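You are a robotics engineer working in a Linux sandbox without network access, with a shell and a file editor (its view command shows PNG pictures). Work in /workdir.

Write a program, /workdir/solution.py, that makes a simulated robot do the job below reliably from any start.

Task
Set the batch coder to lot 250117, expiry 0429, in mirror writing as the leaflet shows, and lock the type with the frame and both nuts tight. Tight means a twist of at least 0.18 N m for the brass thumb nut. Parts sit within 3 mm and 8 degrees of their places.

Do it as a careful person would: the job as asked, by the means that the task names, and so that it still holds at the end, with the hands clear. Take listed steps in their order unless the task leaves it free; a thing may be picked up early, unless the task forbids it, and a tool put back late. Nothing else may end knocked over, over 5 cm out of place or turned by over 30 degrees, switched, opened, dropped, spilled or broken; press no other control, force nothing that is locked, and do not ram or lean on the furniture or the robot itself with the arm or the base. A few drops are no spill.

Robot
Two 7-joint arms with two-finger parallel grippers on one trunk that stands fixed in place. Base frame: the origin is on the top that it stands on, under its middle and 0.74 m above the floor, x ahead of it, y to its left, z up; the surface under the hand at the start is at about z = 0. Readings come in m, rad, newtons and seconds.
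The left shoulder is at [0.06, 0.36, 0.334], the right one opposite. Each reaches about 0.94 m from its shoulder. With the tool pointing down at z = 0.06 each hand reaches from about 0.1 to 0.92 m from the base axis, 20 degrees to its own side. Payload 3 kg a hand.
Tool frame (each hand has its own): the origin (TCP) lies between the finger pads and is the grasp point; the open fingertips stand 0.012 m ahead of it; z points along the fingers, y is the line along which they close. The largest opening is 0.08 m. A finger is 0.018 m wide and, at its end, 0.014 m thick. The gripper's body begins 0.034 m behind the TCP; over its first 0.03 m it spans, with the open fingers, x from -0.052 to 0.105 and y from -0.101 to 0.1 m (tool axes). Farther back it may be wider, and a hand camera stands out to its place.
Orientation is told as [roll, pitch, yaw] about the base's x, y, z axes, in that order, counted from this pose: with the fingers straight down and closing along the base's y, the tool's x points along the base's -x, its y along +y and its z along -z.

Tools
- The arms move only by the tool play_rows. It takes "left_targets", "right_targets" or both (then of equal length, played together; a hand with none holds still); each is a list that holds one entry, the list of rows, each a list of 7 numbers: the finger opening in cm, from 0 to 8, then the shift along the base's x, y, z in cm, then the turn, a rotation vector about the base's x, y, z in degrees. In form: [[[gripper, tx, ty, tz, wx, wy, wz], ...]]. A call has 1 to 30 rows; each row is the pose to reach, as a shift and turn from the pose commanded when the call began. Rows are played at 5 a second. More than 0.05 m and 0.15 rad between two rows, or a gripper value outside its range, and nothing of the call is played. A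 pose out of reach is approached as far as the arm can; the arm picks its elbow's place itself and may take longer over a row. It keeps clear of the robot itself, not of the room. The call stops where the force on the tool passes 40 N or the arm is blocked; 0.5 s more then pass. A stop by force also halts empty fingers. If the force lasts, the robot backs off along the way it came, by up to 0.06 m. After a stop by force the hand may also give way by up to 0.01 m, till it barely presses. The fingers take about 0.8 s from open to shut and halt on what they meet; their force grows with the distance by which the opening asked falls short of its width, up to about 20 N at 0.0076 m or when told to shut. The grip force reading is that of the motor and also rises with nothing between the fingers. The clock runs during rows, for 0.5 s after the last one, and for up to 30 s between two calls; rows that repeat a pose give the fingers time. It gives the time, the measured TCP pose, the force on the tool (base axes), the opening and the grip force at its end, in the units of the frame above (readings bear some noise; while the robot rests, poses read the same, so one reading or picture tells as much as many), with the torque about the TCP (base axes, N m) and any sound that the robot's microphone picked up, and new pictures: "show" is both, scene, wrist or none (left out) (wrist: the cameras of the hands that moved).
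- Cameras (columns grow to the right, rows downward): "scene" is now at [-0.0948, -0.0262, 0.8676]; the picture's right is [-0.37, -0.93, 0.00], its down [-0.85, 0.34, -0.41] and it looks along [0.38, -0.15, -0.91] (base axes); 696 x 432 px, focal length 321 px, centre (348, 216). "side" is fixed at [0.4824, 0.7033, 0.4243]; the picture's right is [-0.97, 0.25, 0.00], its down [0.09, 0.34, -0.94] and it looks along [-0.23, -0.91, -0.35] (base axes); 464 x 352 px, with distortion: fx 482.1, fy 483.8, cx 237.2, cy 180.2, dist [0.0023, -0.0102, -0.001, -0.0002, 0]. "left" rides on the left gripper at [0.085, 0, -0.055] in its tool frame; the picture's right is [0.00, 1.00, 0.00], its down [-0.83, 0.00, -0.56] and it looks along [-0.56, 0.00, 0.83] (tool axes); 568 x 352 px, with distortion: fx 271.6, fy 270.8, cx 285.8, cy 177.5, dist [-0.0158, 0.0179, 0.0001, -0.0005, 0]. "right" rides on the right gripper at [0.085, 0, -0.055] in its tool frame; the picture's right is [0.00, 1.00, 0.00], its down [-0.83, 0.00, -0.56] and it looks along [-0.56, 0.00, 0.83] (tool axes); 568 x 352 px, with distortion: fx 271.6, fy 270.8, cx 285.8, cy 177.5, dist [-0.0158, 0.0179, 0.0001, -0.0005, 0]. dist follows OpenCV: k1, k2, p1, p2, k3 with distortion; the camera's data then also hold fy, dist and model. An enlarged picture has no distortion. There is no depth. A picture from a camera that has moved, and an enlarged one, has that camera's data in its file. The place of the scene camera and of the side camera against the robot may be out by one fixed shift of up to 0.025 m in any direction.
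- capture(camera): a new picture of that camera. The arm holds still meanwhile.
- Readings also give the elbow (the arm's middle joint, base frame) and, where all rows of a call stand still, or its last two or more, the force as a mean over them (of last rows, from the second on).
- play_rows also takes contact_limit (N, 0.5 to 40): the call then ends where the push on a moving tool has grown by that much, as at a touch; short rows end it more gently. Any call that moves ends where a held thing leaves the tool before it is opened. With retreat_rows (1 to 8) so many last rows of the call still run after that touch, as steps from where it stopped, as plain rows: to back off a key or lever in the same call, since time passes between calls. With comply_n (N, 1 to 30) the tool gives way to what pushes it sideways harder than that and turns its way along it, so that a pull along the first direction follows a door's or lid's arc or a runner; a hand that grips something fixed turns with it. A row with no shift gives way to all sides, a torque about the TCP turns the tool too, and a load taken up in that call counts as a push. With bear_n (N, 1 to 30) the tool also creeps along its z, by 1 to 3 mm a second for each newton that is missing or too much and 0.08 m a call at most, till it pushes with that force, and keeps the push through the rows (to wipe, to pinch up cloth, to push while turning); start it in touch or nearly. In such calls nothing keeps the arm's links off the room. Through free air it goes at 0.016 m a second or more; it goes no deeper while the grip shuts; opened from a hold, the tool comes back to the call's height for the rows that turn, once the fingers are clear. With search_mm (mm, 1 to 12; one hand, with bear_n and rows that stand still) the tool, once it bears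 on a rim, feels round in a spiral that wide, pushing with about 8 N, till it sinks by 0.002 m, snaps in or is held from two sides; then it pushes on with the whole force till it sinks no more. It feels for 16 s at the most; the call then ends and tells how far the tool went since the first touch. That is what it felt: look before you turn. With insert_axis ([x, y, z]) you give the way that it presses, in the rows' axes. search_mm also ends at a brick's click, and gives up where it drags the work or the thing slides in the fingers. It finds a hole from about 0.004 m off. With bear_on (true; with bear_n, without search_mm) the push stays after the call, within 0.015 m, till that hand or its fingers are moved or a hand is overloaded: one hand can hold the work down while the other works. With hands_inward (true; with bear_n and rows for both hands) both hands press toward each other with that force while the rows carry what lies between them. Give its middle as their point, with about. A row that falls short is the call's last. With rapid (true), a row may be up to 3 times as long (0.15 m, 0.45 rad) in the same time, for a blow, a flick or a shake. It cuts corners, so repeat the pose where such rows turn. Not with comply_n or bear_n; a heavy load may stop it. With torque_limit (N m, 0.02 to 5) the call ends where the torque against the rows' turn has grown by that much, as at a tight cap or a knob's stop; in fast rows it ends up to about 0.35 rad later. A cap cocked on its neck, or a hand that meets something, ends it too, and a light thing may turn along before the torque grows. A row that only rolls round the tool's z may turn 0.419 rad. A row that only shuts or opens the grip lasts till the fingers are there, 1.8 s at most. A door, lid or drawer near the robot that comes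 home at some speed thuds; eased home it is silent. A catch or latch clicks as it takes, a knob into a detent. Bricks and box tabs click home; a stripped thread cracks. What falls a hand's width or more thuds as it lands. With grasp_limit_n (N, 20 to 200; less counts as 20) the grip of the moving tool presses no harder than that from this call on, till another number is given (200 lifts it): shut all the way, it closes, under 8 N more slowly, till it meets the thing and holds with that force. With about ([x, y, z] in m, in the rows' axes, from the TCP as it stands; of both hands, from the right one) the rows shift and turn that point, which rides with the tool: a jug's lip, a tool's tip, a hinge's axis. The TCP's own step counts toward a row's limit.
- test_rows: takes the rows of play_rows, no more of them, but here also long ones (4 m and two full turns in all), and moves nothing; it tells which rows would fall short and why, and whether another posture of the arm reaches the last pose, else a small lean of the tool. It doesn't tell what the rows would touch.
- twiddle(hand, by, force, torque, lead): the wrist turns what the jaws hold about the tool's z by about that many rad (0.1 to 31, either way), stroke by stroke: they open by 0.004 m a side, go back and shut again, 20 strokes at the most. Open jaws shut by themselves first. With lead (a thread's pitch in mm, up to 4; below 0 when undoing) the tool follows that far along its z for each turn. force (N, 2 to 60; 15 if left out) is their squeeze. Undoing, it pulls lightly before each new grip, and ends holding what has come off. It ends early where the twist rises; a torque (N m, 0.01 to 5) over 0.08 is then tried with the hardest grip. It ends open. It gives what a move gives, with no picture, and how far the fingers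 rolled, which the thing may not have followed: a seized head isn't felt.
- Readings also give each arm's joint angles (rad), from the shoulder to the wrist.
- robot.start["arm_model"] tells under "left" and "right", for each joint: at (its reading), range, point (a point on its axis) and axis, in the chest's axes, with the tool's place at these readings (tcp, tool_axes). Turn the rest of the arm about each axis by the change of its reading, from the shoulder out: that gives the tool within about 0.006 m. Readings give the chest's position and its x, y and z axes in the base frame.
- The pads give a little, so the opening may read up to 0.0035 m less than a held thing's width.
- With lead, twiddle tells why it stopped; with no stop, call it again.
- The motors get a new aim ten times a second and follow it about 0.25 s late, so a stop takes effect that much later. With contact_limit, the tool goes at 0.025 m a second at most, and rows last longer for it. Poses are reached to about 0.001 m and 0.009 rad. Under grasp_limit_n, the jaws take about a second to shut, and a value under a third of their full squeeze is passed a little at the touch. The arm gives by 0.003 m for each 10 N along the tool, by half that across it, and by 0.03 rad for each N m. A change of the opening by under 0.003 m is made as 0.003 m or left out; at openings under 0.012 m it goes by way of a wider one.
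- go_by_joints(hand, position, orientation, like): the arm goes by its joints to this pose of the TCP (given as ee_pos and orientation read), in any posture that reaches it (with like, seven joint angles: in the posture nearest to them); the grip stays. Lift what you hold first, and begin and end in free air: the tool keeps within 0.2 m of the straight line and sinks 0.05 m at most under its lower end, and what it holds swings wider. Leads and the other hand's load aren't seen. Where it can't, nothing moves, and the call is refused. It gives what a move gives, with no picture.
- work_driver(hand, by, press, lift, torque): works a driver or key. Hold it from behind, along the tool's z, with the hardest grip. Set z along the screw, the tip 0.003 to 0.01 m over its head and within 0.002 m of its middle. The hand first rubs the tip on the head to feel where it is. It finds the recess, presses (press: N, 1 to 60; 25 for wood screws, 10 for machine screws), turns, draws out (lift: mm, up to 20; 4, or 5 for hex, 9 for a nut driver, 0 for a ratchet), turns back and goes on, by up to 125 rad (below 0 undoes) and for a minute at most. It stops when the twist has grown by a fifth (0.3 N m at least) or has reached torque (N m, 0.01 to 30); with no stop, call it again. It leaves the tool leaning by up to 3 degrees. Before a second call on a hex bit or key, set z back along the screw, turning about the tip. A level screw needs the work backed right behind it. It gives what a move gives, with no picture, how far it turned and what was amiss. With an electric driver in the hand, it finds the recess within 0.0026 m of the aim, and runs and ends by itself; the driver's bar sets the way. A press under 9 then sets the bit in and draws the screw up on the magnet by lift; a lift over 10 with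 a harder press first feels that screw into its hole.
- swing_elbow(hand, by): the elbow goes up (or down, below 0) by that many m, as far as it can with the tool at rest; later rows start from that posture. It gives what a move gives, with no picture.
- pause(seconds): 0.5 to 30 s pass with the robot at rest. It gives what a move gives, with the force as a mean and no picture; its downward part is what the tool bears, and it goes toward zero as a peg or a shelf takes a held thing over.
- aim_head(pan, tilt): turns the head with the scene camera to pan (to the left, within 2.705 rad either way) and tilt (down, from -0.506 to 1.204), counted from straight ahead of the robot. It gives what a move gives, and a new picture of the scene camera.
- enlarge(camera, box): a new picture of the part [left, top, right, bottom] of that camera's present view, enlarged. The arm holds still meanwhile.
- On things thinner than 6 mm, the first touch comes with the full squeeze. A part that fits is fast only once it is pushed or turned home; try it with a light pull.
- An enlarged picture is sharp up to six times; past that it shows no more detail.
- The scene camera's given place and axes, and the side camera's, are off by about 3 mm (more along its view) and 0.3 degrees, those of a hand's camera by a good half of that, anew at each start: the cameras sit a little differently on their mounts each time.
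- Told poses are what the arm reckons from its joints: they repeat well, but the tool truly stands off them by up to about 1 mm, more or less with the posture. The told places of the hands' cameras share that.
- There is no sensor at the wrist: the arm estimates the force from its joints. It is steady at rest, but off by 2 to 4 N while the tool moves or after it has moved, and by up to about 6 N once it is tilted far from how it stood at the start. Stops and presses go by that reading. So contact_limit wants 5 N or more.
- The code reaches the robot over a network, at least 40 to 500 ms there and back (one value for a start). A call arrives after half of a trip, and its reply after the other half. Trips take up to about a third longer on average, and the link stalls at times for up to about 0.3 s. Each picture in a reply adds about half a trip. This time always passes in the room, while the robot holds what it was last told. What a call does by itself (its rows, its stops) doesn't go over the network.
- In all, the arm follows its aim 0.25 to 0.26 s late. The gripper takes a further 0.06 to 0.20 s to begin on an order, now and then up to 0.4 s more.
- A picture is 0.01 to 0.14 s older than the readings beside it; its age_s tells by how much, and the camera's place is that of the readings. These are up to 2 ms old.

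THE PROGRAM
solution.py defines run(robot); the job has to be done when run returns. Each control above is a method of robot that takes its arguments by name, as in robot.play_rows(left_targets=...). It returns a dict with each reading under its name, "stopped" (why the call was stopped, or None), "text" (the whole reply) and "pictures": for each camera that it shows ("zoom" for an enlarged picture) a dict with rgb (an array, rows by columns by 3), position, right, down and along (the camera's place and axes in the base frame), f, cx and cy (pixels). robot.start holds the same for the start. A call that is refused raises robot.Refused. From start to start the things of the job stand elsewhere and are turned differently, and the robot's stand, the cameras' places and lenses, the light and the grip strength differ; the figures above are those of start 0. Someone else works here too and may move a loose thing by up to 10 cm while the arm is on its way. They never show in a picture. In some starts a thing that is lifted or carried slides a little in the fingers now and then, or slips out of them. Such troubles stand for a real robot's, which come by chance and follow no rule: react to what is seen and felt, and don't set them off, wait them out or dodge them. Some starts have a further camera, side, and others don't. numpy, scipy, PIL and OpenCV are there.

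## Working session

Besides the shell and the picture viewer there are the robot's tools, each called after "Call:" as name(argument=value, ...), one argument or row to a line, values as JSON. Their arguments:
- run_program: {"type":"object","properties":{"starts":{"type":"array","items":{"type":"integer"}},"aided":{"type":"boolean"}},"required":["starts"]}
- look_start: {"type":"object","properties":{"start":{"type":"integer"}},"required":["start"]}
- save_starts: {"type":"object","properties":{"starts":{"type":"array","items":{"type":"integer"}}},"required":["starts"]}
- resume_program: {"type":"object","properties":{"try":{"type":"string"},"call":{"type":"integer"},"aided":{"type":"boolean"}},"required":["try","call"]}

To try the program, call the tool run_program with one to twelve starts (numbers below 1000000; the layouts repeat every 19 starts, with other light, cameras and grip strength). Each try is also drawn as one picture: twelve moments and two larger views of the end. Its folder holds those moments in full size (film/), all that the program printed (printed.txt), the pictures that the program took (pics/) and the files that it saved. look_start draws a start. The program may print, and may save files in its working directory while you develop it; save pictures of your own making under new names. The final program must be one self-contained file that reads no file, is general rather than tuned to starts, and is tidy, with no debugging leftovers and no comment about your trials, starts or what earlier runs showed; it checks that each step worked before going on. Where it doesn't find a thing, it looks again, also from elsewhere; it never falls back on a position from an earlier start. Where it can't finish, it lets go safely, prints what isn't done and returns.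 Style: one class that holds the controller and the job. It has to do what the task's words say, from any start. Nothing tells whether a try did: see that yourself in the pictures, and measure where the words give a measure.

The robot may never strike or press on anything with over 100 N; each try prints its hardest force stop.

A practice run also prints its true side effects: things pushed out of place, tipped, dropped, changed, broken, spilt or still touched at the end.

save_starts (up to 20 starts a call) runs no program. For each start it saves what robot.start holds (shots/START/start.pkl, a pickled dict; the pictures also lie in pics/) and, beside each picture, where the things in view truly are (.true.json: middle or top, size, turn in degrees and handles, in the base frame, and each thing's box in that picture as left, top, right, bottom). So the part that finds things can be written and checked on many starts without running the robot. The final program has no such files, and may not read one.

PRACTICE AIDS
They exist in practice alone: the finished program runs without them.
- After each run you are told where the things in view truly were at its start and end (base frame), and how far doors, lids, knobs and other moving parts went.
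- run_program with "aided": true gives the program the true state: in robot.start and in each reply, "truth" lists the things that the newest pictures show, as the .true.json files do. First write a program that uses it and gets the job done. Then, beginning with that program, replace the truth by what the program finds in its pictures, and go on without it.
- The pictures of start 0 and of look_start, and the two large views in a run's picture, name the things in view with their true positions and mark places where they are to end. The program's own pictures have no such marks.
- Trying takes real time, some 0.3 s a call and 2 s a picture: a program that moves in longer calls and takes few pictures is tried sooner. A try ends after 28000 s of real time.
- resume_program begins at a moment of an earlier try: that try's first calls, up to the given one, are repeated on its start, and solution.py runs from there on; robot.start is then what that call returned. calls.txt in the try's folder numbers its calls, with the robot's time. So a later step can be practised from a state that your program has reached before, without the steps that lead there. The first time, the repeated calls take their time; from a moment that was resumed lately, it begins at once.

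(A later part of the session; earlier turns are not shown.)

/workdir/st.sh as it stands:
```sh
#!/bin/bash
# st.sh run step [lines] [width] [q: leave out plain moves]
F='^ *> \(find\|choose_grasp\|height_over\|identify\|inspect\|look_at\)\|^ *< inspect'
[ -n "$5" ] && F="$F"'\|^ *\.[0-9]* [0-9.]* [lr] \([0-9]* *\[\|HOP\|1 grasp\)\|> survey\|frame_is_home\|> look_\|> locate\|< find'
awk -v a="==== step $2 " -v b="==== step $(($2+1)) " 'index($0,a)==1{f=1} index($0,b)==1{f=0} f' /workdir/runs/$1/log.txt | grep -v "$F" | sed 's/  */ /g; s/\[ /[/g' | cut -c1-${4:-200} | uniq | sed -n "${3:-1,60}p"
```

View /workdir/v/m.png

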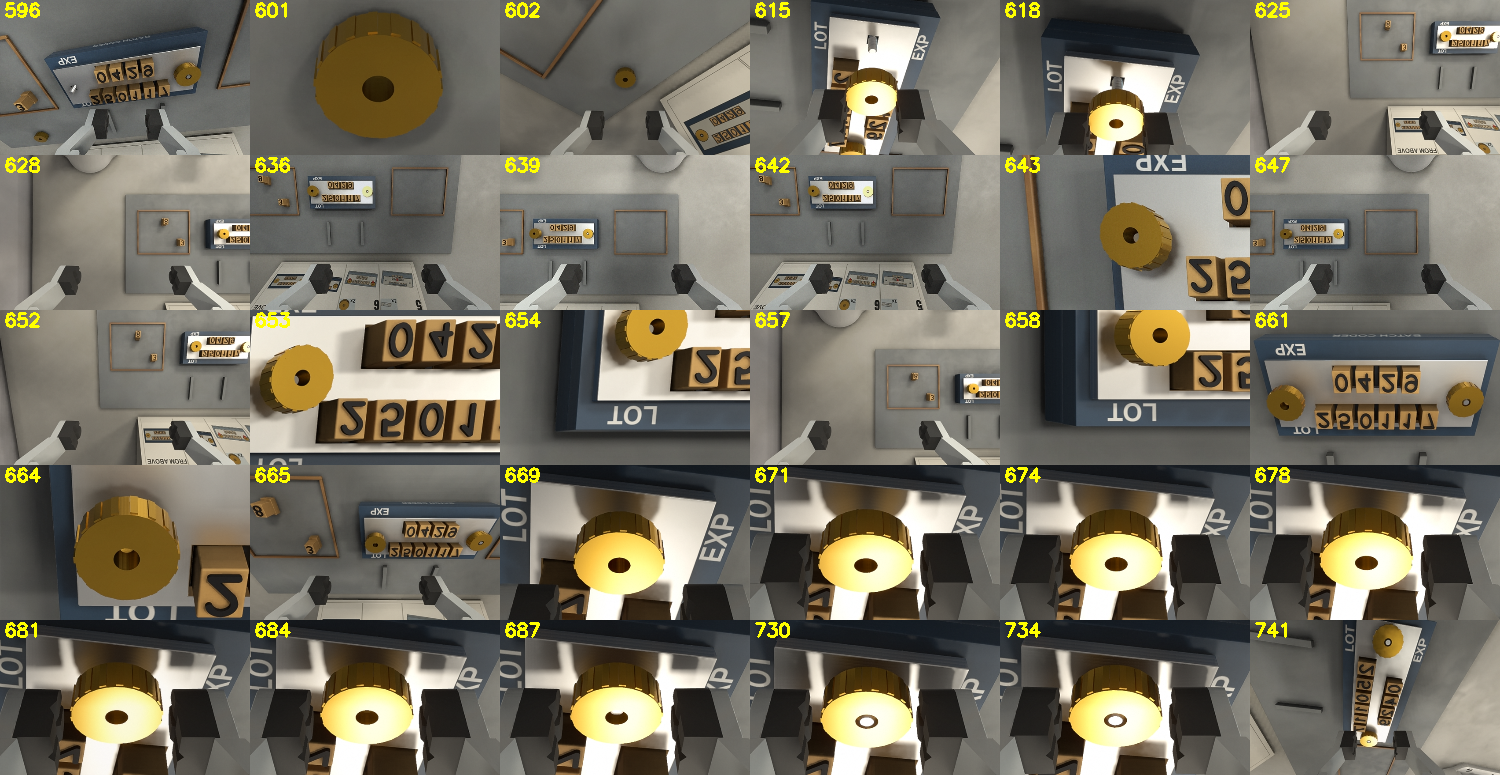

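Call:
run_program(
  starts=[380,382,388,389,390,393,395,396,397,7601],
)

```text
start 380: the program ran to its end; ended at 944 s after 635 calls; force stops 0; side effects: none; picture: runs/052_start380/film.png
truly, at the start (base frame, m): blue type holder middle [0.306, -0.02, 0.029], turned 87.0 degrees; figure zero type middle [0.449, 0.174, 0.021], turned -8.0 degrees; figure zero type middle [0.345, 0.145, 0.021], turned -84.0 degrees; figure one type middle [0.488, 0.006, 0.021], turned -5.0 degrees; figure one type middle [0.183, 0.104, 0.007], turned -80.0 degrees; figure two type middle [0.21, 0.221, 0.021], turned -161.0 degrees; figure two type middle [0.278, -0.183, 0.021], turned 131.0 degrees; figure four type middle [0.479, -0.212, 0.021], turned 154.0 degrees; figure five type middle [0.493, -0.306, 0.021], turned 12.0 degrees; figure seven type middle [0.218, -0.399, 0.021], turned 36.0 degrees; figure nine type middle [0.188, -0.282, 0.007], turned 95.0 degrees; locking frame middle [0.435, -0.07, 0.019], turned -90.0 degrees; brass thumb nut middle [0.409, -0.192, 0.014], turned 134.0 degrees; brass thumb nut middle [0.4, -0.284, 0.014], turned 171.0 degrees; coder leaflet middle [0.616, -0.075, 0.133], turned -91.0 degrees; figure eight type middle [0.285, -0.285, 0.021], turned -93.0 degrees
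truly, at the end (base frame, m): blue type holder middle [0.308, -0.019, 0.029], turned 86.0 degrees; figure zero type middle [0.292, -0.01, 0.038], turned 86.0 degrees; figure zero type middle [0.325, 0.004, 0.038], turned -94.0 degrees; figure one type middle [0.291, -0.027, 0.038], turned 86.0 degrees; figure one type middle [0.29, -0.044, 0.037], turned 86.0 degrees; figure two type middle [0.295, 0.024, 0.038], turned 86.0 degrees; figure two type middle [0.323, -0.029, 0.038], turned 86.0 degrees; figure four type middle [0.324, -0.013, 0.038], turned 86.0 degrees; figure five type middle [0.294, 0.007, 0.038], turned 86.0 degrees; figure seven type middle [0.289, -0.061, 0.037], turned 86.0 degrees; figure nine type middle [0.322, -0.046, 0.037], turned 86.0 degrees; locking frame middle [0.308, -0.02, 0.036], turned 86.0 degrees; brass thumb nut middle [0.313, 0.049, 0.044], turned -5.0 degrees; brass thumb nut middle [0.303, -0.088, 0.044], turned -58.0 degrees
The coder is set and locked.

start 382: the program ran to its end; ended at 823 s after 611 calls; force stops 0; side effects: none; picture: runs/052_start382/film.png
truly, at the start (base frame, m): blue type holder middle [0.32, 0.08, 0.029], turned -90.0 degrees; figure zero type middle [0.322, 0.391, 0.021], turned 41.0 degrees; figure zero type middle [0.466, 0.209, 0.021], turned 120.0 degrees; figure one type middle [0.337, 0.203, 0.021], turned -138.0 degrees; figure one type middle [0.217, 0.362, 0.021], turned 13.0 degrees; figure two type middle [0.214, 0.235, 0.021], turned -64.0 degrees; figure two type middle [0.278, 0.434, 0.007], turned -139.0 degrees; figure four type middle [0.475, -0.092, 0.021], turned 112.0 degrees; figure five type middle [0.431, -0.213, 0.021], turned -64.0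 degrees; figure seven type middle [0.14, -0.187, 0.013], turned 82.0 degrees; figure nine type middle [0.161, 0.067, 0.007], turned -24.0 degrees; locking frame middle [0.435, 0.08, 0.019], turned -90.0 degrees; brass thumb nut middle [0.411, 0.274, 0.014], turned -54.0 degrees; brass thumb nut middle [0.35, -0.13, 0.014], turned -95.0 degrees; coder leaflet middle [0.625, 0.08, 0.133], turned -90.0 degrees; figure three type middle [0.345, -0.089, 0.021], turned -88.0 degrees
truly, at the end (base frame, m): blue type holder middle [0.319, 0.08, 0.029], turned -91.0 degrees; figure zero type middle [0.302, 0.054, 0.037], turned -91.0 degrees; figure zero type middle [0.334, 0.07, 0.037], turned 89.0 degrees; figure one type middle [0.335, 0.104, 0.037], turned -91.0 degrees; figure one type middle [0.335, 0.087, 0.037], turned -91.0 degrees; figure two type middle [0.334, 0.037, 0.037], turned -91.0 degrees; figure two type middle [0.303, 0.088, 0.037], turned -91.0 degrees; figure four type middle [0.302, 0.071, 0.037], turned -91.0 degrees; figure five type middle [0.334, 0.054, 0.037], turned -91.0 degrees; figure seven type middle [0.335, 0.122, 0.037], turned -91.0 degrees; figure nine type middle [0.303, 0.105, 0.037], turned -91.0 degrees; locking frame middle [0.319, 0.079, 0.035], turned -91.0 degrees; brass thumb nut middle [0.32, 0.149, 0.043], turned -114.0 degrees; brass thumb nut middle [0.318, 0.011, 0.043], turned -4.0 degrees
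The coder is set and locked.

start 388: the program ran to its end; ended at 970 s after 615 calls; force stops 0; side effects: none; picture: runs/052_start388/film.png
truly, at the start (base frame, m): blue type holder middle [0.32, 0.08, 0.029], turned -90.0 degrees; figure zero type middle [0.308, 0.394, 0.021], turned 93.0 degrees; figure zero type middle [0.397, 0.207, 0.021], turned -176.0 degrees; figure one type middle [0.499, 0.112, 0.021], turned 41.0 degrees; figure one type middle [0.175, 0.156, 0.01], turned -86.0 degrees; figure two type middle [0.245, 0.024, 0.021], turned 124.0 degrees; figure two type middle [0.211, 0.224, 0.021], turned -146.0 degrees; figure four type middle [0.49, -0.094, 0.021], turned -71.0 degrees; figure five type middle [0.334, -0.147, 0.021], turned -6.0 degrees; figure seven type middle [0.264, -0.279, 0.007], turned 179.0 degrees; figure nine type middle [0.207, -0.022, 0.021], turned -73.0 degrees; locking frame middle [0.435, 0.08, 0.019], turned -90.0 degrees; brass thumb nut middle [0.463, 0.191, 0.014], turned 93.0 degrees; brass thumb nut middle [0.424, -0.05, 0.014], turned -77.0 degrees; coder leaflet middle [0.625, 0.08, 0.133], turned -90.0 degrees; figure three type middle [0.345, -0.089, 0.021], turned -88.0 degrees
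truly, at the end (base frame, m): blue type holder middle [0.318, 0.08, 0.029], turned -92.0 degrees; figure zero type middle [0.334, 0.071, 0.037], turned 88.0 degrees; figure zero type middle [0.302, 0.055, 0.037], turned 88.0 degrees; figure one type middle [0.334, 0.088, 0.037], turned -91.0 degrees; figure one type middle [0.335, 0.105, 0.037], turned -91.0 degrees; figure two type middle [0.302, 0.089, 0.037], turned -91.0 degrees; figure two type middle [0.333, 0.037, 0.037], turned -92.0 degrees; figure four type middle [0.302, 0.072, 0.037], turned -92.0 degrees; figure five type middle [0.334, 0.054, 0.037], turned -92.0 degrees; figure seven type middle [0.335, 0.122, 0.037], turned -92.0 degrees; figure nine type middle [0.303, 0.106, 0.037], turned -92.0 degrees; locking frame middle [0.318, 0.079, 0.035], turned -91.0 degrees; brass thumb nut middle [0.32, 0.149, 0.043], turned 25.0 degrees; brass thumb nut middle [0.316, 0.011, 0.043], turned 171.0 degrees
The coder is set and locked.

start 389: the program ran to its end; ended at 1093 s after 657 calls; force stops 0; side effects: none; picture: runs/052_start389/film.png
truly, at the start (base frame, m): blue type holder middle [0.32, -0.12, 0.029], turned -90.0 degrees; figure zero type middle [0.465, 0.111, 0.021], turned -10.0 degrees; figure zero type middle [0.498, -0.005, 0.021], turned -60.0 degrees; figure one type middle [0.444, -0.233, 0.021], turned -5.0 degrees; figure one type middle [0.29, 0.231, 0.007], turned -144.0 degrees; figure two type middle [0.212, 0.116, 0.021], turned 13.0 degrees; figure two type middle [0.205, 0.18, 0.021], turned -76.0 degrees; figure four type middle [0.516, -0.169, 0.01], turned -88.0 degrees; figure five type middle [0.46, -0.352, 0.021], turned -84.0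 degrees; figure seven type middle [0.255, -0.244, 0.021], turned 95.0 degrees; figure nine type middle [0.186, -0.335, 0.007], turned -1.0 degrees; locking frame middle [0.435, -0.12, 0.019], turned -90.0 degrees; brass thumb nut middle [0.368, 0.062, 0.014], turned 115.0 degrees; brass thumb nut middle [0.412, -0.3, 0.014], turned -166.0 degrees; coder leaflet middle [0.625, -0.12, 0.133], turned -90.0 degrees; figure three type middle [0.345, -0.289, 0.021], turned -88.0 degrees
truly, at the end (base frame, m): blue type holder middle [0.319, -0.12, 0.029], turned -91.0 degrees; figure zero type middle [0.303, -0.145, 0.037], turned -91.0 degrees; figure zero type middle [0.336, -0.129, 0.037], turned 89.0 degrees; figure one type middle [0.336, -0.112, 0.037], turned -91.0 degrees; figure one type middle [0.336, -0.095, 0.037], turned -91.0 degrees; figure two type middle [0.304, -0.112, 0.037], turned -91.0 degrees; figure two type middle [0.335, -0.162, 0.037], turned -91.0 degrees; figure four type middle [0.304, -0.128, 0.037], turned -91.0 degrees; figure five type middle [0.335, -0.146, 0.037], turned -91.0 degrees; figure seven type middle [0.336, -0.078, 0.037], turned -90.0 degrees; figure nine type middle [0.303, -0.095, 0.037], turned -90.0 degrees; locking frame middle [0.319, -0.12, 0.035], turned -91.0 degrees; brass thumb nut middle [0.319, -0.189, 0.043], turned -179.0 degrees; brass thumb nut middle [0.32, -0.051, 0.043], turned -26.0 degrees
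Trouble with type 5, a 1: it has slid in the fingers, which would meet its neighbours
The coder is set and locked.

start 390: the program ran to its end; ended at 936 s after 620 calls; force stops 0; side effects: none; picture: runs/052_start390/film.png
truly, at the start (base frame, m): blue type holder middle [0.32, -0.02, 0.029], turned -90.0 degrees; figure zero type middle [0.316, 0.196, 0.021], turned -26.0 degrees; figure zero type middle [0.362, 0.152, 0.021], turned -74.0 degrees; figure one type middle [0.445, 0.182, 0.021], turned 82.0 degrees; figure one type middle [0.239, 0.065, 0.021], turned -81.0 degrees; figure two type middle [0.169, 0.185, 0.007], turned 154.0 degrees; figure two type middle [0.279, 0.294, 0.021], turned 17.0 degrees; figure four type middle [0.474, -0.136, 0.021], turned -48.0 degrees; figure five type middle [0.307, -0.349, 0.021], turned -173.0 degrees; figure seven type middle [0.212, -0.041, 0.021], turned -43.0 degrees; figure nine type middle [0.217, -0.304, 0.021], turned 17.0 degrees; locking frame middle [0.435, -0.02, 0.019], turned -90.0 degrees; brass thumb nut middle [0.497, 0.051, 0.014], turned 135.0 degrees; brass thumb nut middle [0.421, -0.234, 0.014], turned 85.0 degrees; coder leaflet middle [0.625, -0.02, 0.133], turned -90.0 degrees; figure three type middle [0.345, -0.189, 0.021], turned -88.0 degrees
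truly, at the end (base frame, m): blue type holder middle [0.319, -0.02, 0.029], turned -90.0 degrees; figure zero type middle [0.335, -0.029, 0.037], turned -90.0 degrees; figure zero type middle [0.303, -0.046, 0.037], turned -90.0 degrees; figure one type middle [0.335, 0.005, 0.037], turned -90.0 degrees; figure one type middle [0.335, -0.012, 0.037], turned -90.0 degrees; figure two type middle [0.303, -0.012, 0.037], turned -90.0 degrees; figure two type middle [0.335, -0.063, 0.037], turned -90.0 degrees; figure four type middle [0.303, -0.028, 0.037], turned -90.0 degrees; figure five type middle [0.335, -0.046, 0.037], turned -90.0 degrees; figure seven type middle [0.335, 0.022, 0.037], turned -90.0 degrees; figure nine type middle [0.303, 0.005, 0.037], turned -89.0 degrees; locking frame middle [0.319, -0.02, 0.035], turned -90.0 degrees; brass thumb nut middle [0.32, 0.049, 0.043], turned 102.0 degrees; brass thumb nut middle [0.319, -0.089, 0.043], turned 176.0 degrees
Trouble with the frame: it slipped out of the fingers
The coder is set and locked.

start 393: the program ran to its end; ended at 948 s after 624 calls; force stops 0; side effects: none; picture: runs/052_start393/film.png
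truly, at the start (base frame, m): blue type holder middle [0.308, 0.13, 0.029], turned -108.0 degrees; figure zero type middle [0.479, 0.365, 0.021], turned -84.0 degrees; figure zero type middle [0.475, 0.232, 0.021], turned -168.0 degrees; figure one type middle [0.354, 0.005, 0.021], turned -134.0 degrees; figure one type middle [0.212, 0.314, 0.021], turned 113.0 degrees; figure two type middle [0.227, 0.354, 0.021], turned 138.0 degrees; figure two type middle [0.215, 0.191, 0.021], turned -11.0 degrees; figure four type middle [0.403, -0.097, 0.021], turned -67.0 degrees; figure five type middle [0.45, -0.154, 0.021], turned -17.0 degrees; figure seven type middle [0.262, -0.212, 0.021], turned -180.0 degrees; figure nine type middle [0.23, -0.191, 0.021], turned -115.0 degrees; locking frame middle [0.433, 0.103, 0.019], turned -90.0 degrees; brass thumb nut middle [0.397, 0.284, 0.014], turned 47.0 degrees; brass thumb nut middle [0.48, -0.081, 0.014], turned 177.0 degrees; coder leaflet middle [0.621, 0.099, 0.133], turned -89.0 degrees; figure three type middle [0.344, -0.067, 0.021], turned -88.0 degrees
truly, at the end (base frame, m): blue type holder middle [0.308, 0.13, 0.029], turned -108.0 degrees; figure zero type middle [0.321, 0.117, 0.037], turned 72.0 degrees; figure zero type middle [0.285, 0.111, 0.037], turned 72.0 degrees; figure one type middle [0.331, 0.149, 0.037], turned -108.0 degrees; figure one type middle [0.326, 0.133, 0.037], turned -108.0 degrees; figure two type middle [0.31, 0.085, 0.037], turned -108.0 degrees; figure two type middle [0.296, 0.143, 0.037], turned -108.0 degrees; figure four type middle [0.29, 0.127, 0.037], turned -108.0 degrees; figure five type middle [0.315, 0.101, 0.037], turned -108.0 degrees; figure seven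 type middle [0.336, 0.165, 0.037], turned -108.0 degrees; figure nine type middle [0.301, 0.159, 0.037], turned -108.0 degrees; locking frame middle [0.308, 0.129, 0.035], turned -108.0 degrees; brass thumb nut middle [0.287, 0.065, 0.043], turned -89.0 degrees; brass thumb nut middle [0.329, 0.196, 0.043], turned -67.0 degrees
Trouble with type 10, a 9: it slipped out of the fingers
The coder is set and locked.

start 395: the program ran to its end; ended at 1102 s after 719 calls; force stops 1, the hardest at 40 N; side effects: none; picture: runs/052_start395/film.png
truly, at the start (base frame, m): blue type holder middle [0.317, -0.048, 0.029], turned 97.0 degrees; figure zero type middle [0.345, 0.287, 0.021], turned -105.0 degrees; figure zero type middle [0.439, 0.198, 0.021], turned 27.0 degrees; figure one type middle [0.368, 0.172, 0.021], turned -174.0 degrees; figure one type middle [0.301, 0.206, 0.021], turned -159.0 degrees; figure two type middle [0.207, -0.034, 0.021], turned 159.0 degrees; figure two type middle [0.219, 0.061, 0.021], turned -42.0 degrees; figure four type middle [0.478, -0.185, 0.021], turned -34.0 degrees; figure five type middle [0.421, -0.281, 0.021], turned -128.0 degrees; figure seven type middle [0.23, -0.281, 0.021], turned -60.0 degrees; figure nine type middle [0.213, -0.132, 0.021], turned 3.0 degrees; locking frame middle [0.435, -0.02, 0.019], turned -90.0 degrees; brass thumb nut middle [0.342, 0.079, 0.014], turned -156.0 degrees; brass thumb nut middle [0.496, -0.029, 0.014], turned 159.0 degrees; coder leaflet middle [0.625, -0.02, 0.133], turned -90.0 degrees; figure three type middle [0.345, -0.189, 0.021], turned -88.0 degrees
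truly, at the end (base frame, m): blue type holder middle [0.314, -0.047, 0.029], turned 98.0 degrees; figure zero type middle [0.327, -0.02, 0.037], turned -82.0 degrees; figure zero type middle [0.298, -0.041, 0.037], turned 98.0 degrees; figure one type middle [0.302, -0.074, 0.037], turned 98.0 degrees; figure one type middle [0.3, -0.058, 0.037], turned 98.0 degrees; figure two type middle [0.293, -0.007, 0.037], turned 98.0 degrees; figure two type middle [0.332, -0.053, 0.037], turned 98.0 degrees; figure four type middle [0.329, -0.037, 0.037], turned 98.0 degrees; figure five type middle [0.295, -0.025, 0.037], turned 98.0 degrees; figure seven type middle [0.305, -0.091, 0.037], turned 98.0 degrees; figure nine type middle [0.334, -0.07, 0.037], turned 98.0 degrees; locking frame middle [0.315, -0.047, 0.035], turned 99.0 degrees; brass thumb nut middle [0.325, -0.116, 0.043], turned -105.0 degrees; brass thumb nut middle [0.304, 0.021, 0.043], turned -129.0 degrees
Trouble with type 2, a 5: it slipped out of the fingers
Trouble with nut 1: it slipped out of the fingers
Trouble with nut 2: it slipped out of the fingers
The coder is set and locked.

start 396: the program ran to its end; ended at 973 s after 694 calls; force stops 0; side effects: none; picture: runs/052_start396/film.png
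truly, at the start (base frame, m): blue type holder middle [0.32, -0.07, 0.029], turned -90.0 degrees; figure zero type middle [0.484, 0.188, 0.021], turned 64.0 degrees; figure zero type middle [0.405, 0.044, 0.021], turned 88.0 degrees; figure one type middle [0.347, 0.134, 0.021], turned -81.0 degrees; figure one type middle [0.099, 0.135, 0.013], turned -129.0 degrees; figure two type middle [0.206, -0.135, 0.021], turned 20.0 degrees; figure two type middle [0.286, 0.044, 0.021], turned 126.0 degrees; figure four type middle [0.397, -0.194, 0.021], turned 133.0 degrees; figure five type middle [0.391, -0.372, 0.021], turned 68.0 degrees; figure seven type middle [0.217, -0.38, 0.021], turned 61.0 degrees; figure nine type middle [0.183, -0.191, 0.007], turned 102.0 degrees; locking frame middle [0.435, -0.07, 0.019], turned -90.0 degrees; brass thumb nut middle [0.468, 0.111, 0.014], turned -5.0 degrees; brass thumb nut middle [0.472, -0.24, 0.014], turned -123.0 degrees; coder leaflet middle [0.616, -0.168, 0.133], turned -91.0 degrees; figure three type middle [0.345, -0.239, 0.021], turned -88.0 degrees
truly, at the end (base frame, m): blue type holder middle [0.32, -0.07, 0.029], turned -90.0 degrees; figure zero type middle [0.335, -0.079, 0.037], turned -90.0 degrees; figure zero type middle [0.303, -0.095, 0.037], turned 90.0 degrees; figure one type middle [0.335, -0.061, 0.037], turned -90.0 degrees; figure one type middle [0.335, -0.045, 0.037], turned -90.0 degrees; figure two type middle [0.303, -0.062, 0.037], turned -90.0 degrees; figure two type middle [0.335, -0.112, 0.037], turned -90.0 degrees; figure four type middle [0.303, -0.079, 0.037], turned -90.0 degrees; figure five type middle [0.335, -0.096, 0.037], turned -90.0 degrees; figure seven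 type middle [0.336, -0.028, 0.037], turned -90.0 degrees; figure nine type middle [0.303, -0.045, 0.037], turned -90.0 degrees; locking frame middle [0.319, -0.07, 0.035], turned -90.0 degrees; brass thumb nut middle [0.32, -0.001, 0.043], turned -40.0 degrees; brass thumb nut middle [0.319, -0.139, 0.043], turned -36.0 degrees
Trouble with type 5, a 1: it slipped out of the fingers
The coder is set and locked.

start 397: the program ran to its end; ended at 979 s after 638 calls; force stops 0; side effects: none; picture: runs/052_start397/film.png
truly, at the start (base frame, m): blue type holder middle [0.27, 0.03, 0.029], turned -90.0 degrees; figure zero type middle [0.385, 0.313, 0.021], turned 125.0 degrees; figure zero type middle [0.337, 0.057, 0.021], turned -178.0 degrees; figure one type middle [0.428, 0.222, 0.021], turned 27.0 degrees; figure one type middle [0.243, 0.355, 0.021], turned 166.0 degrees; figure two type middle [0.167, -0.004, 0.021], turned 90.0 degrees; figure two type middle [0.167, 0.244, 0.021], turned -139.0 degrees; figure four type middle [0.295, -0.185, 0.021], turned -98.0 degrees; figure five type middle [0.401, -0.205, 0.021], turned -10.0 degrees; figure seven type middle [0.194, 0.066, 0.021], turned -178.0 degrees; figure nine type middle [0.109, 0.072, 0.01], turned 92.0 degrees; locking frame middle [0.385, 0.03, 0.019], turned -90.0 degrees; brass thumb nut middle [0.316, 0.202, 0.014], turned -96.0 degrees; brass thumb nut middle [0.449, -0.157, 0.014], turned -3.0 degrees; coder leaflet middle [0.575, 0.03, 0.133], turned -90.0 degrees; coder work board middle [0.3, 0.03, 0.008], turned -90.0 degrees
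truly, at the end (base frame, m): blue type holder middle [0.27, 0.03, 0.029], turned -91.0 degrees; figure zero type middle [0.286, 0.021, 0.037], turned 89.0 degrees; figure zero type middle [0.254, 0.004, 0.037], turned 89.0 degrees; figure one type middle [0.286, 0.038, 0.037], turned -91.0 degrees; figure one type middle [0.286, 0.055, 0.037], turned -91.0 degrees; figure two type middle [0.254, 0.038, 0.037], turned -91.0 degrees; figure two type middle [0.285, -0.013, 0.037], turned -90.0 degrees; figure four type middle [0.254, 0.021, 0.037], turned -91.0 degrees; figure five type middle [0.285, 0.004, 0.037], turned -91.0 degrees; figure seven type middle [0.286, 0.072, 0.037], turned -91.0 degrees; figure nine type middle [0.254, 0.055, 0.037], turned -91.0 degrees; locking frame middle [0.269, 0.029, 0.035], turned -91.0 degrees; brass thumb nut middle [0.27, 0.098, 0.043], turned 155.0 degrees; brass thumb nut middle [0.269, -0.039, 0.043], turned 66.0 degrees
Trouble with type 9, a 2: it has slid in the fingers, which would meet its neighbours
The coder is set and locked.

start 7601: the program ran to its end; ended at 1192 s after 866 calls; force stops 0; side effects: none; picture: runs/052_start7601/film.png
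truly, at the start (base frame, m): blue type holder middle [0.27, 0.08, 0.029], turned -90.0 degrees; figure zero type middle [0.351, 0.388, 0.021], turned 101.0 degrees; figure zero type middle [0.464, 0.103, 0.007], turned 5.0 degrees; figure one type middle [0.463, 0.235, 0.007], turned 177.0 degrees; figure one type middle [0.177, 0.357, 0.021], turned -26.0 degrees; figure two type middle [0.187, 0.18, 0.021], turned 87.0 degrees; figure two type middle [0.16, 0.13, 0.021], turned -82.0 degrees; figure four type middle [0.377, -0.045, 0.021], turned -72.0 degrees; figure five type middle [0.287, -0.269, 0.007], turned 41.0 degrees; figure seven type middle [0.183, 0.021, 0.021], turned -94.0 degrees; figure nine type middle [0.159, -0.07, 0.021], turned 113.0 degrees; locking frame middle [0.385, 0.08, 0.019], turned -90.0 degrees; brass thumb nut middle [0.359, 0.227, 0.014], turned 138.0 degrees; brass thumb nut middle [0.408, 0.193, 0.014], turned 86.0 degrees; coder leaflet middle [0.575, 0.08, 0.133], turned -90.0 degrees; coder work board middle [0.3, 0.08, 0.008], turned -90.0 degrees
truly, at the end (base frame, m): blue type holder middle [0.268, 0.078, 0.029], turned -89.0 degrees; figure zero type middle [0.284, 0.07, 0.037], turned -89.0 degrees; figure zero type middle [0.252, 0.053, 0.037], turned -89.0 degrees; figure one type middle [0.284, 0.104, 0.037], turned -90.0 degrees; figure one type middle [0.284, 0.087, 0.037], turned -90.0 degrees; figure two type middle [0.284, 0.036, 0.037], turned -89.0 degrees; figure two type middle [0.252, 0.087, 0.037], turned -89.0 degrees; figure four type middle [0.252, 0.07, 0.037], turned -89.0 degrees; figure five type middle [0.284, 0.053, 0.037], turned -89.0 degrees; figure seven type middle [0.284, 0.121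, 0.037], turned -90.0 degrees; figure nine type middle [0.252, 0.104, 0.037], turned -89.0 degrees; locking frame middle [0.268, 0.079, 0.035], turned -90.0 degrees; brass thumb nut middle [0.267, 0.147, 0.043], turned 84.0 degrees; brass thumb nut middle [0.269, 0.009, 0.043], turned -30.0 degrees
Trouble with type 2, a 5: it has slid in the fingers, which would meet its neighbours
Trouble with type 10, a 9: no way is free
The coder is set and locked.
```

```bash
cd /workdir; n=$(grep -n "no way is free" runs/049_start96/log.txt | head -1 | cut -d: -f1); sed -n "$((n-62)),$((n+3))p" runs/049_start96/log.txt | cut -c1-230
```

```text
sed: invalid option -- '6'
Usage: sed [OPTION]... {script-only-if-no-other-script} [input-file]...

  -n, --quiet, --silent
                 suppress automatic printing of pattern space
      --debug
                 annotate program execution
  -e script, --expression=script
                 add the script to the commands to be executed
  -f script-file, --file=script-file
                 add the contents of script-file to the commands to be executed
  --follow-symlinks
                 follow symlinks when processing in place
  -i[SUFFIX], --in-place[=SUFFIX]
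                 edit files in place (makes backup if SUFFIX supplied)
  -l N, --line-length=N
                 specify the desired line-wrap length for the 'l' command
  --posix
                 disable all GNU extensions.
  -E, -r, --regexp-extended
                 use extended regular expressions in the script
                 (for portability use POSIX -E).
  -s, --separate
                 consider files as separate rather than as a single,
                 continuous long stream.
      --sandbox
                 operate in sandbox mode (disable e/r/w commands).
  -u, --unbuffered
                 load minimal amounts of data from the input files and flush
                 the output buffers more often
  -z, --null-data
                 separate lines by NUL characters
      --help     display this help and exit
      --version  output version information and exit

If no -e, --expression, -f, or --file option is given, then the first
non-option argument is taken as the sed script to interpret.  All
remaining arguments are names of input files; if no input files are
specified, then the standard input is read.

GNU sed home page: <https://www.gnu.org/software/sed/>.
General help using GNU software: <https://www.gnu.org/gethelp/>.
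```

View /workdir/runs/052_start395/film.png

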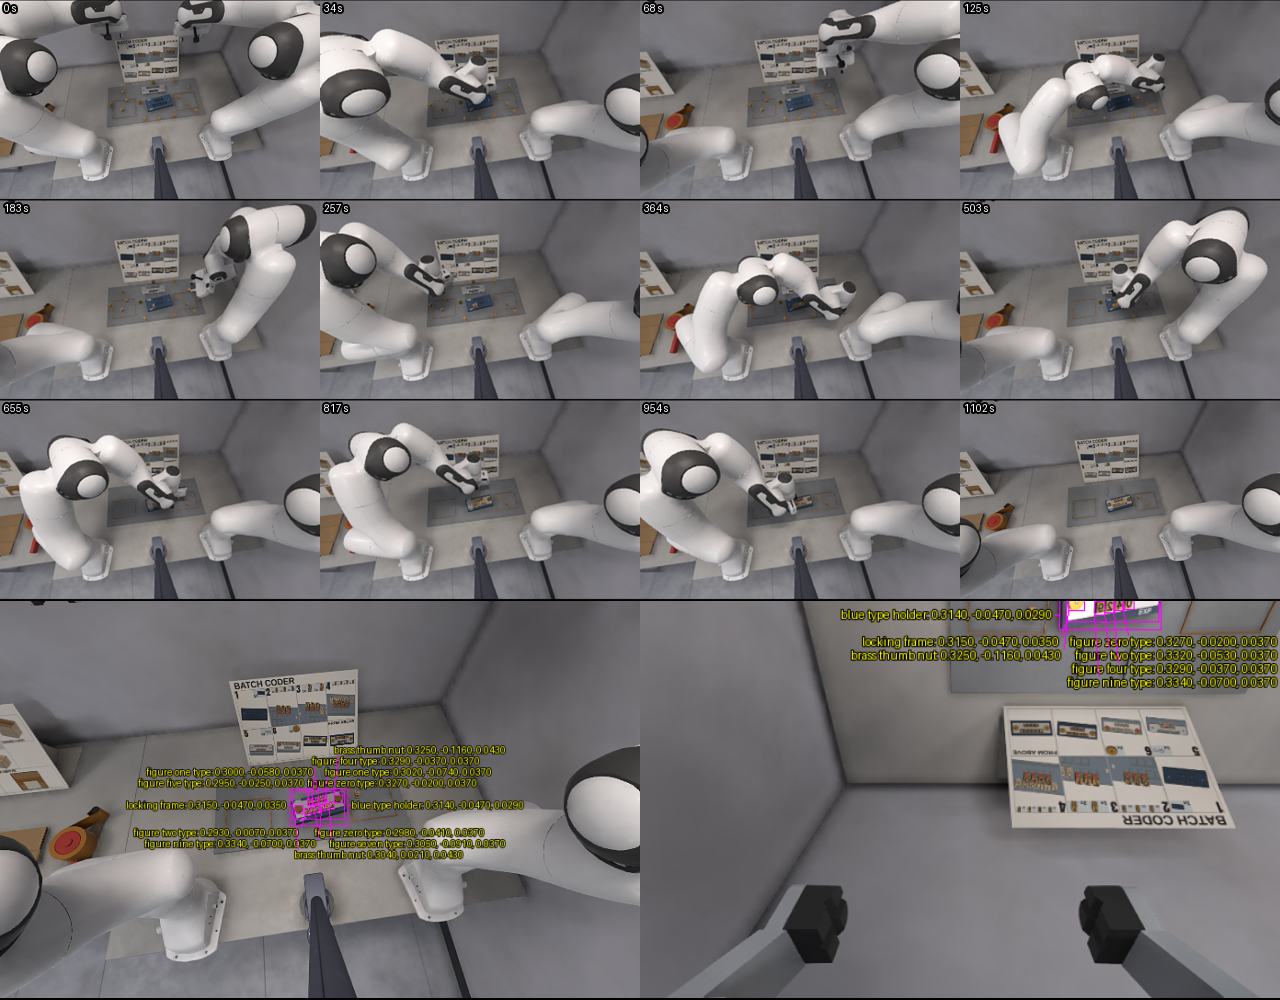

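```bash
cd /workdir && ./st.sh 049_start96 11 1,75 210; cat runs/049_start96/printed.txt
```

```text
==== step 11 type 10, a 9 after call 534 cpu 53 02:27:47
 < choose_grasp <fit left H[158.7 -70.8 36.8] y113.5 p0.0 o34 c2.8>
< find [<upright 9 [158.7 -70.9 20.3] y113 z97 l0 g8.01151 s1.62>,<fit left H[158.7 -70.8 36.8] y113.5 p0.0 o34 c2.8>]
 .536 648.6 r 2 [254.9 88. 146. ] [0.5 -0.3 90.2] F [-1.0, 0.5, -0.7] Tz 0.11 w 19.0 0.0 q3 0.3 q7 -21 
 .537 651.4 r HOP hand=right [400.8 -319.7 661.6] [0. 0. -0.3] F [-0.2, 1.1, 0.8] Tz 0.07 w 19.0 0.0 q3 0.0 q7 7 
 .539 652.3 r 1 [401.1 -319.2 661.4] [-0.1 0. -0.2] F [-0.2, 1.2, 0.8] Tz 0.07 w 19.0 0.1 q3 0.0 q7 7 
 .541 659.6 l 30 [173.1 -46.1 128.7] [-0.2 0.1 129.2] F [0.9, 0.9, -1.0] Tz 0.12 w 34.2 0.1 q3 0.3 q7 -155 
 .542 660.8 l 3 [158.2 -70.9 89.9] [0.2 -0.1 113.4] F [-0.4, 0.0, 1.0] Tz 0.19 w 34.2 0.1 q3 0.3 q7 -163 
 < identify <upright 9 [159.9 -69.8 19.9] y113 z109 l1 g8.00998 s1.62>
< choose_grasp <fit left H[159.8 -69.6 36.4] y113.3 p0.0 o34 c2.2>
> pick <upright 9 [159.9 -69.8 19.9] y113 z109 l1 g8.00998 s1.62> <fit left H[159.8 -69.6 36.4] y113.3 p0.0 o34 c2.2>
 .546 663.5 l 3 [158.8 -69.5 71.1] [0.2 -0.1 113.5] F [0.9, 0.3, 0.1] Tz 0.16 w 34.2 0.0 q3 0.3 q7 -161 
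 .548 665.8 l 8 contac=9 [159.7 -69.8 36.1] [0.3 -0.1 113.5] F [0.5, 0.4, -0.1] Tz 0.18 w 34.2 0.0 q3 0.2 q7 -158 
 .549 667.0 l 1 grasp_=50 [159.6 -69.6 36. ] [-0.2 0.2 113.2] F [-0.5, -0.4, 0.9] Tz 0.17 w 16.0 38.9 q3 0.2 q7 -157 
 .550 667.8 l 1 [159. -69.4 70.2] [0. -0.1 113.3] F [0.5, 0.6, -0.6] Tz 0.0 w 16.0 38.7 q3 0.3 q7 -160 
< pick True
.552 674.7 l 30 [384. 154.2 239.7] [-0.1 0. -16.2] F [0.5, 0.2, 0.1] Tz -0.02 w 16.0 39.3 q3 0.2 q7 11 
.553 675.9 l 3 [399.6 169.8 249.3] [-0.1 0. -0.4] F [-0.5, -0.4, 0.2] Tz -0.02 w 16.0 38.8 q3 0.2 q7 24 
!go failed H[253.7 104.4 98. ] y-90.0 p-0.0
> recover
 .554 676.8 l 1 [399.7 169.9 249.3] [-0.1 0. 0.1] F [0.3, -0.1, 0.1] Tz -0.01 w 16.0 38.5 q3 0.2 q7 24 
 > put_down
 .556 678.9 l 7 [419.6 260. 56.1] [0.2 0. -30.1] F [0.3, -1.3, 0.6] Tz 0.07 w 16.0 38.7 q3 0.0 q7 -12 
 .557 680.3 l 4 contac=7 [419.1 259.9 37.1] [0.2 0. -30. ] F [0.3, -0.9, 1.3] Tz 0.32 w 16.0 38.9 q3 0.0 q7 -11 
 > release 29.20 45
 .558 681.3 l 1 grasp_=50 [419. 259.9 37.1] [0.2 0. -30. ] F [0.3, -0.9, 1.6] Tz 0.32 w 29.3 0.1 q3 0.0 q7 -11 
 .559 682.3 l 2 [419.2 259.9 82.4] [0.2 -0.1 -30. ] F [-0.8, 0.3, 0.6] Tz -0.05 w 29.3 0.1 q3 0.1 q7 -13 
 .561 684.9 l 9 [429.1 170.1 279.1] [-0.1 24.8 -0.1] F [-0.4, 1.8, 1.3] Tz 0.11 w 80.2 0.1 q3 0.1 q7 18 
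 .564 686.7 l 5 [359.2 250. 269.6] [-0.4 35.1 -0.1] F [0.9, 1.4, 1.1] Tz -0.14 w 80.2 0.0 q3 0.1 q7 11 
 .567 689.8 l 11 [398.6 320. 659.6] [-0.2 0.2 0.4] F [-0.2, -0.4, 1.1] Tz 0.02 w 80.2 0.1 q3 -0.0 q7 8 
 .569 693.5 r 12 [430.2 -169.2 281. ] [0.1 25. 0.2] F [-0.5, -0.5, -0.3] Tz 0.0 w 79.8 0.0 q3 0.2 q7 18 
 .572 695.4 r 5 [360. -248.6 270.3] [0.4 35. 0.3] F [0.8, 0.5, 0.0] Tz 0.16 w 79.8 0.1 q3 0.1 q7 10 
 > look_over [..]
 > locate_holder [..]
 > locate_frame [..]
 > survey [[..],[..]]
 .575 698.4 r 5 [430.8 -168.6 280.9] [0.2 25.2 0.2] F [0.5, 0.5, 0.5] Tz 0.15 w 79.8 0.0 q3 0.2 q7 18 
 .578 700.3 r 5 [359.9 -249.6 271. ] [-0.1 34.8 0. ] F [0.5, 1.2, 0.3] Tz 0.13 w 79.8 0.1 q3 0.1 q7 11 
 .581 703.4 r 11 [400.5 -319.5 661.2] [0.1 0. 0. ] F [1.3, -0.9, 1.5] Tz 0.1 w 79.8 0.2 q3 0.0 q7 6 
 .583 706.6 l 12 [430.3 169.7 279.5] [0.2 24.7 -0.1] F [0.1, 1.6, 0.7] Tz -0.01 w 80.2 0.1 q3 0.2 q7 18 
 .586 708.5 l 5 [359.5 250.2 269.4] [-0.2 34.7 -0.3] F [-0.1, 0.7, 0.5] Tz 0.13 w 80.2 0.1 q3 0.1 q7 11 
 > proofread
 .589 711.0 l 7 [270. 81.5 161.3] [0. 0.1 0.1] F [0.5, 0.2, 0.3] Tz 0.15 w 80.2 0.0 q3 0.6 q7 41 
 > locate_holder [view590]
 fit 590 HOLDER P[270.6 80.6 31.7] y-89.9 l0.2 moved [0.12 0.67 -0.33 0.15 -0.07 0.08] share 0.99
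 read 590 2 0.97 
 read 590 5 0.96 
 read 590 0 0.97 
 read 590 1 0.98 
 read 590 7 0.97 
 read 590 0 0.98 flip
 read 590 4 0.98 
 read 590 2 0.98 
 < proofread []
 < choose_grasp <fit right H[419.6 259.9 37. ] y150.0 p0.0 o34 c3.5>
< find [<upright 9 [419.6 259.9 20.5] y-30 z-120 l0 g8 s2.00>,<fit right H[419.6 259.9 37. ] y150.0 p0.0 o34 c3.5>]
 .592 715.6 l 15 [399.6 319.8 659.1] [0.2 0. 0. ] F [0.2, -0.5, -0.6] Tz -0.01 w 80.2 0.0 q3 -0.1 q7 9 
 .594 721.0 r 21 [419.6 260.7 91.8] [0.2 0.2 149.7] F [0.5, -0.7, -0.5] Tz 0.14 w 33.8 0.1 q3 0.4 q7 -78 
 < identify <upright 9 [419.4 258.9 20. ] y-30 z150 l1 g8.00831 s1.60>
< choose_grasp <fit right H[419.3 259. 36.5] y150.0 p0.0 o34 c2.9>
> pick <upright 9 [419.4 258.9 20. ] y-30 z150 l1 g8.00831 s1.60> <fit right H[419.3 259. 36.5] y150.0 p0.0 o34 c2.9>
 .598 723.7 r 3 [419.5 260.3 73.5] [0.1 0.2 150.1] F [0.1, 0.8, -0.2] Tz 0.01 w 33.8 0.0 q3 0.4 q7 -78 
 .600 726.0 r 8 contac=9 [419.7 259.7 37.5] [0.1 0.2 150.1] F [-0.3, 0.7, -0.5] Tz 0.19 w 33.8 0.0 q3 0.4 q7 -78 
 .601 727.2 r 1 grasp_=50 [419.6 259.8 37.6] [0. -0.3 150.1] F [-0.3, 1.3, -0.3] Tz 0.21 w 16.0 39.0 q3 0.4 q7 -78 
 .602 728.1 r 1 [419.8 258.8 72.5] [0.1 -0.3 150.1] F [-0.1, -0.2, -0.9] Tz 0.14 w 16.0 39.5 q3 0.4 q7 -78 
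< pick True
.604 730.9 r 10 [255.2 106.7 99. ] [-0.1 -0.2 89.9] F [1.2, 1.1, 0.5] Tz 0.01 w 16.0 39.1 q3 0.3 q7 -15 
 held 605 TYPE P[254.6 105.4 69.2] y-90.1 l0.2 moved [0.17 0.16 0.18 -0.01 -0. -0.02] share 0.78
 fit 605 HOLDER P[269.4 79.2 32.1] y-90.0 l0.1 moved [1.33 -1.18 0.1 -0.01 -0.08 -0.09] share 1.00
.606 732.1 r 1 [253.7 106.2 78.8] [-0.1 -0.2 90. ] F [1.2, -0.2, -0.1] Tz 0.15 w 16.0 38.8 q3 0.2 q7 -14 
.607 733.3 r 3 contac=9 [253.2 106.2 67.5] [-0.1 -0.2 90. ] F [0.2, -0.4, 0.0] Tz 0.14 w 16.0 39.1 q3 0.2 q7 -13 
 held 608 TYPE P[253. 105.4 36.9] y-90.1 l0.2 moved [-0.35 -0.02 -0.25 -0.02 -0. -0.05] share 0.86
 fit 608 HOLDER P[269.8 79.3 31.9] y-90.0 l0.0 moved [-0.11 0.43 -0.2 -0.02 -0.04 0.02] share 1.00
.609 734.3 r 1 [253.6 105.7 63. ] [-0.1 -0.2 89.9] F [0.6, -0.3, 0.2] Tz 0.23 w 16.0 38.8 q3 0.2 q7 -13 
.610 741.1 r 3 bear_n=8 search=3 [254.6 105.2 53.9] [0.3 -0.4 90.2] F [-1.2, 0.5, 0.6] Tz 0.13 w 16.0 39.2 q3 0.2 q7 -13 row 3 (right hand): it sank and bears again, or is held from two sides; the commanded pos
Trouble with type 4, a 1: it slipped out of the fingers
Trouble with type 10, a 9: no way is free
Trouble with nut 2: it slipped out of the fingers
The coder is set and locked.
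```

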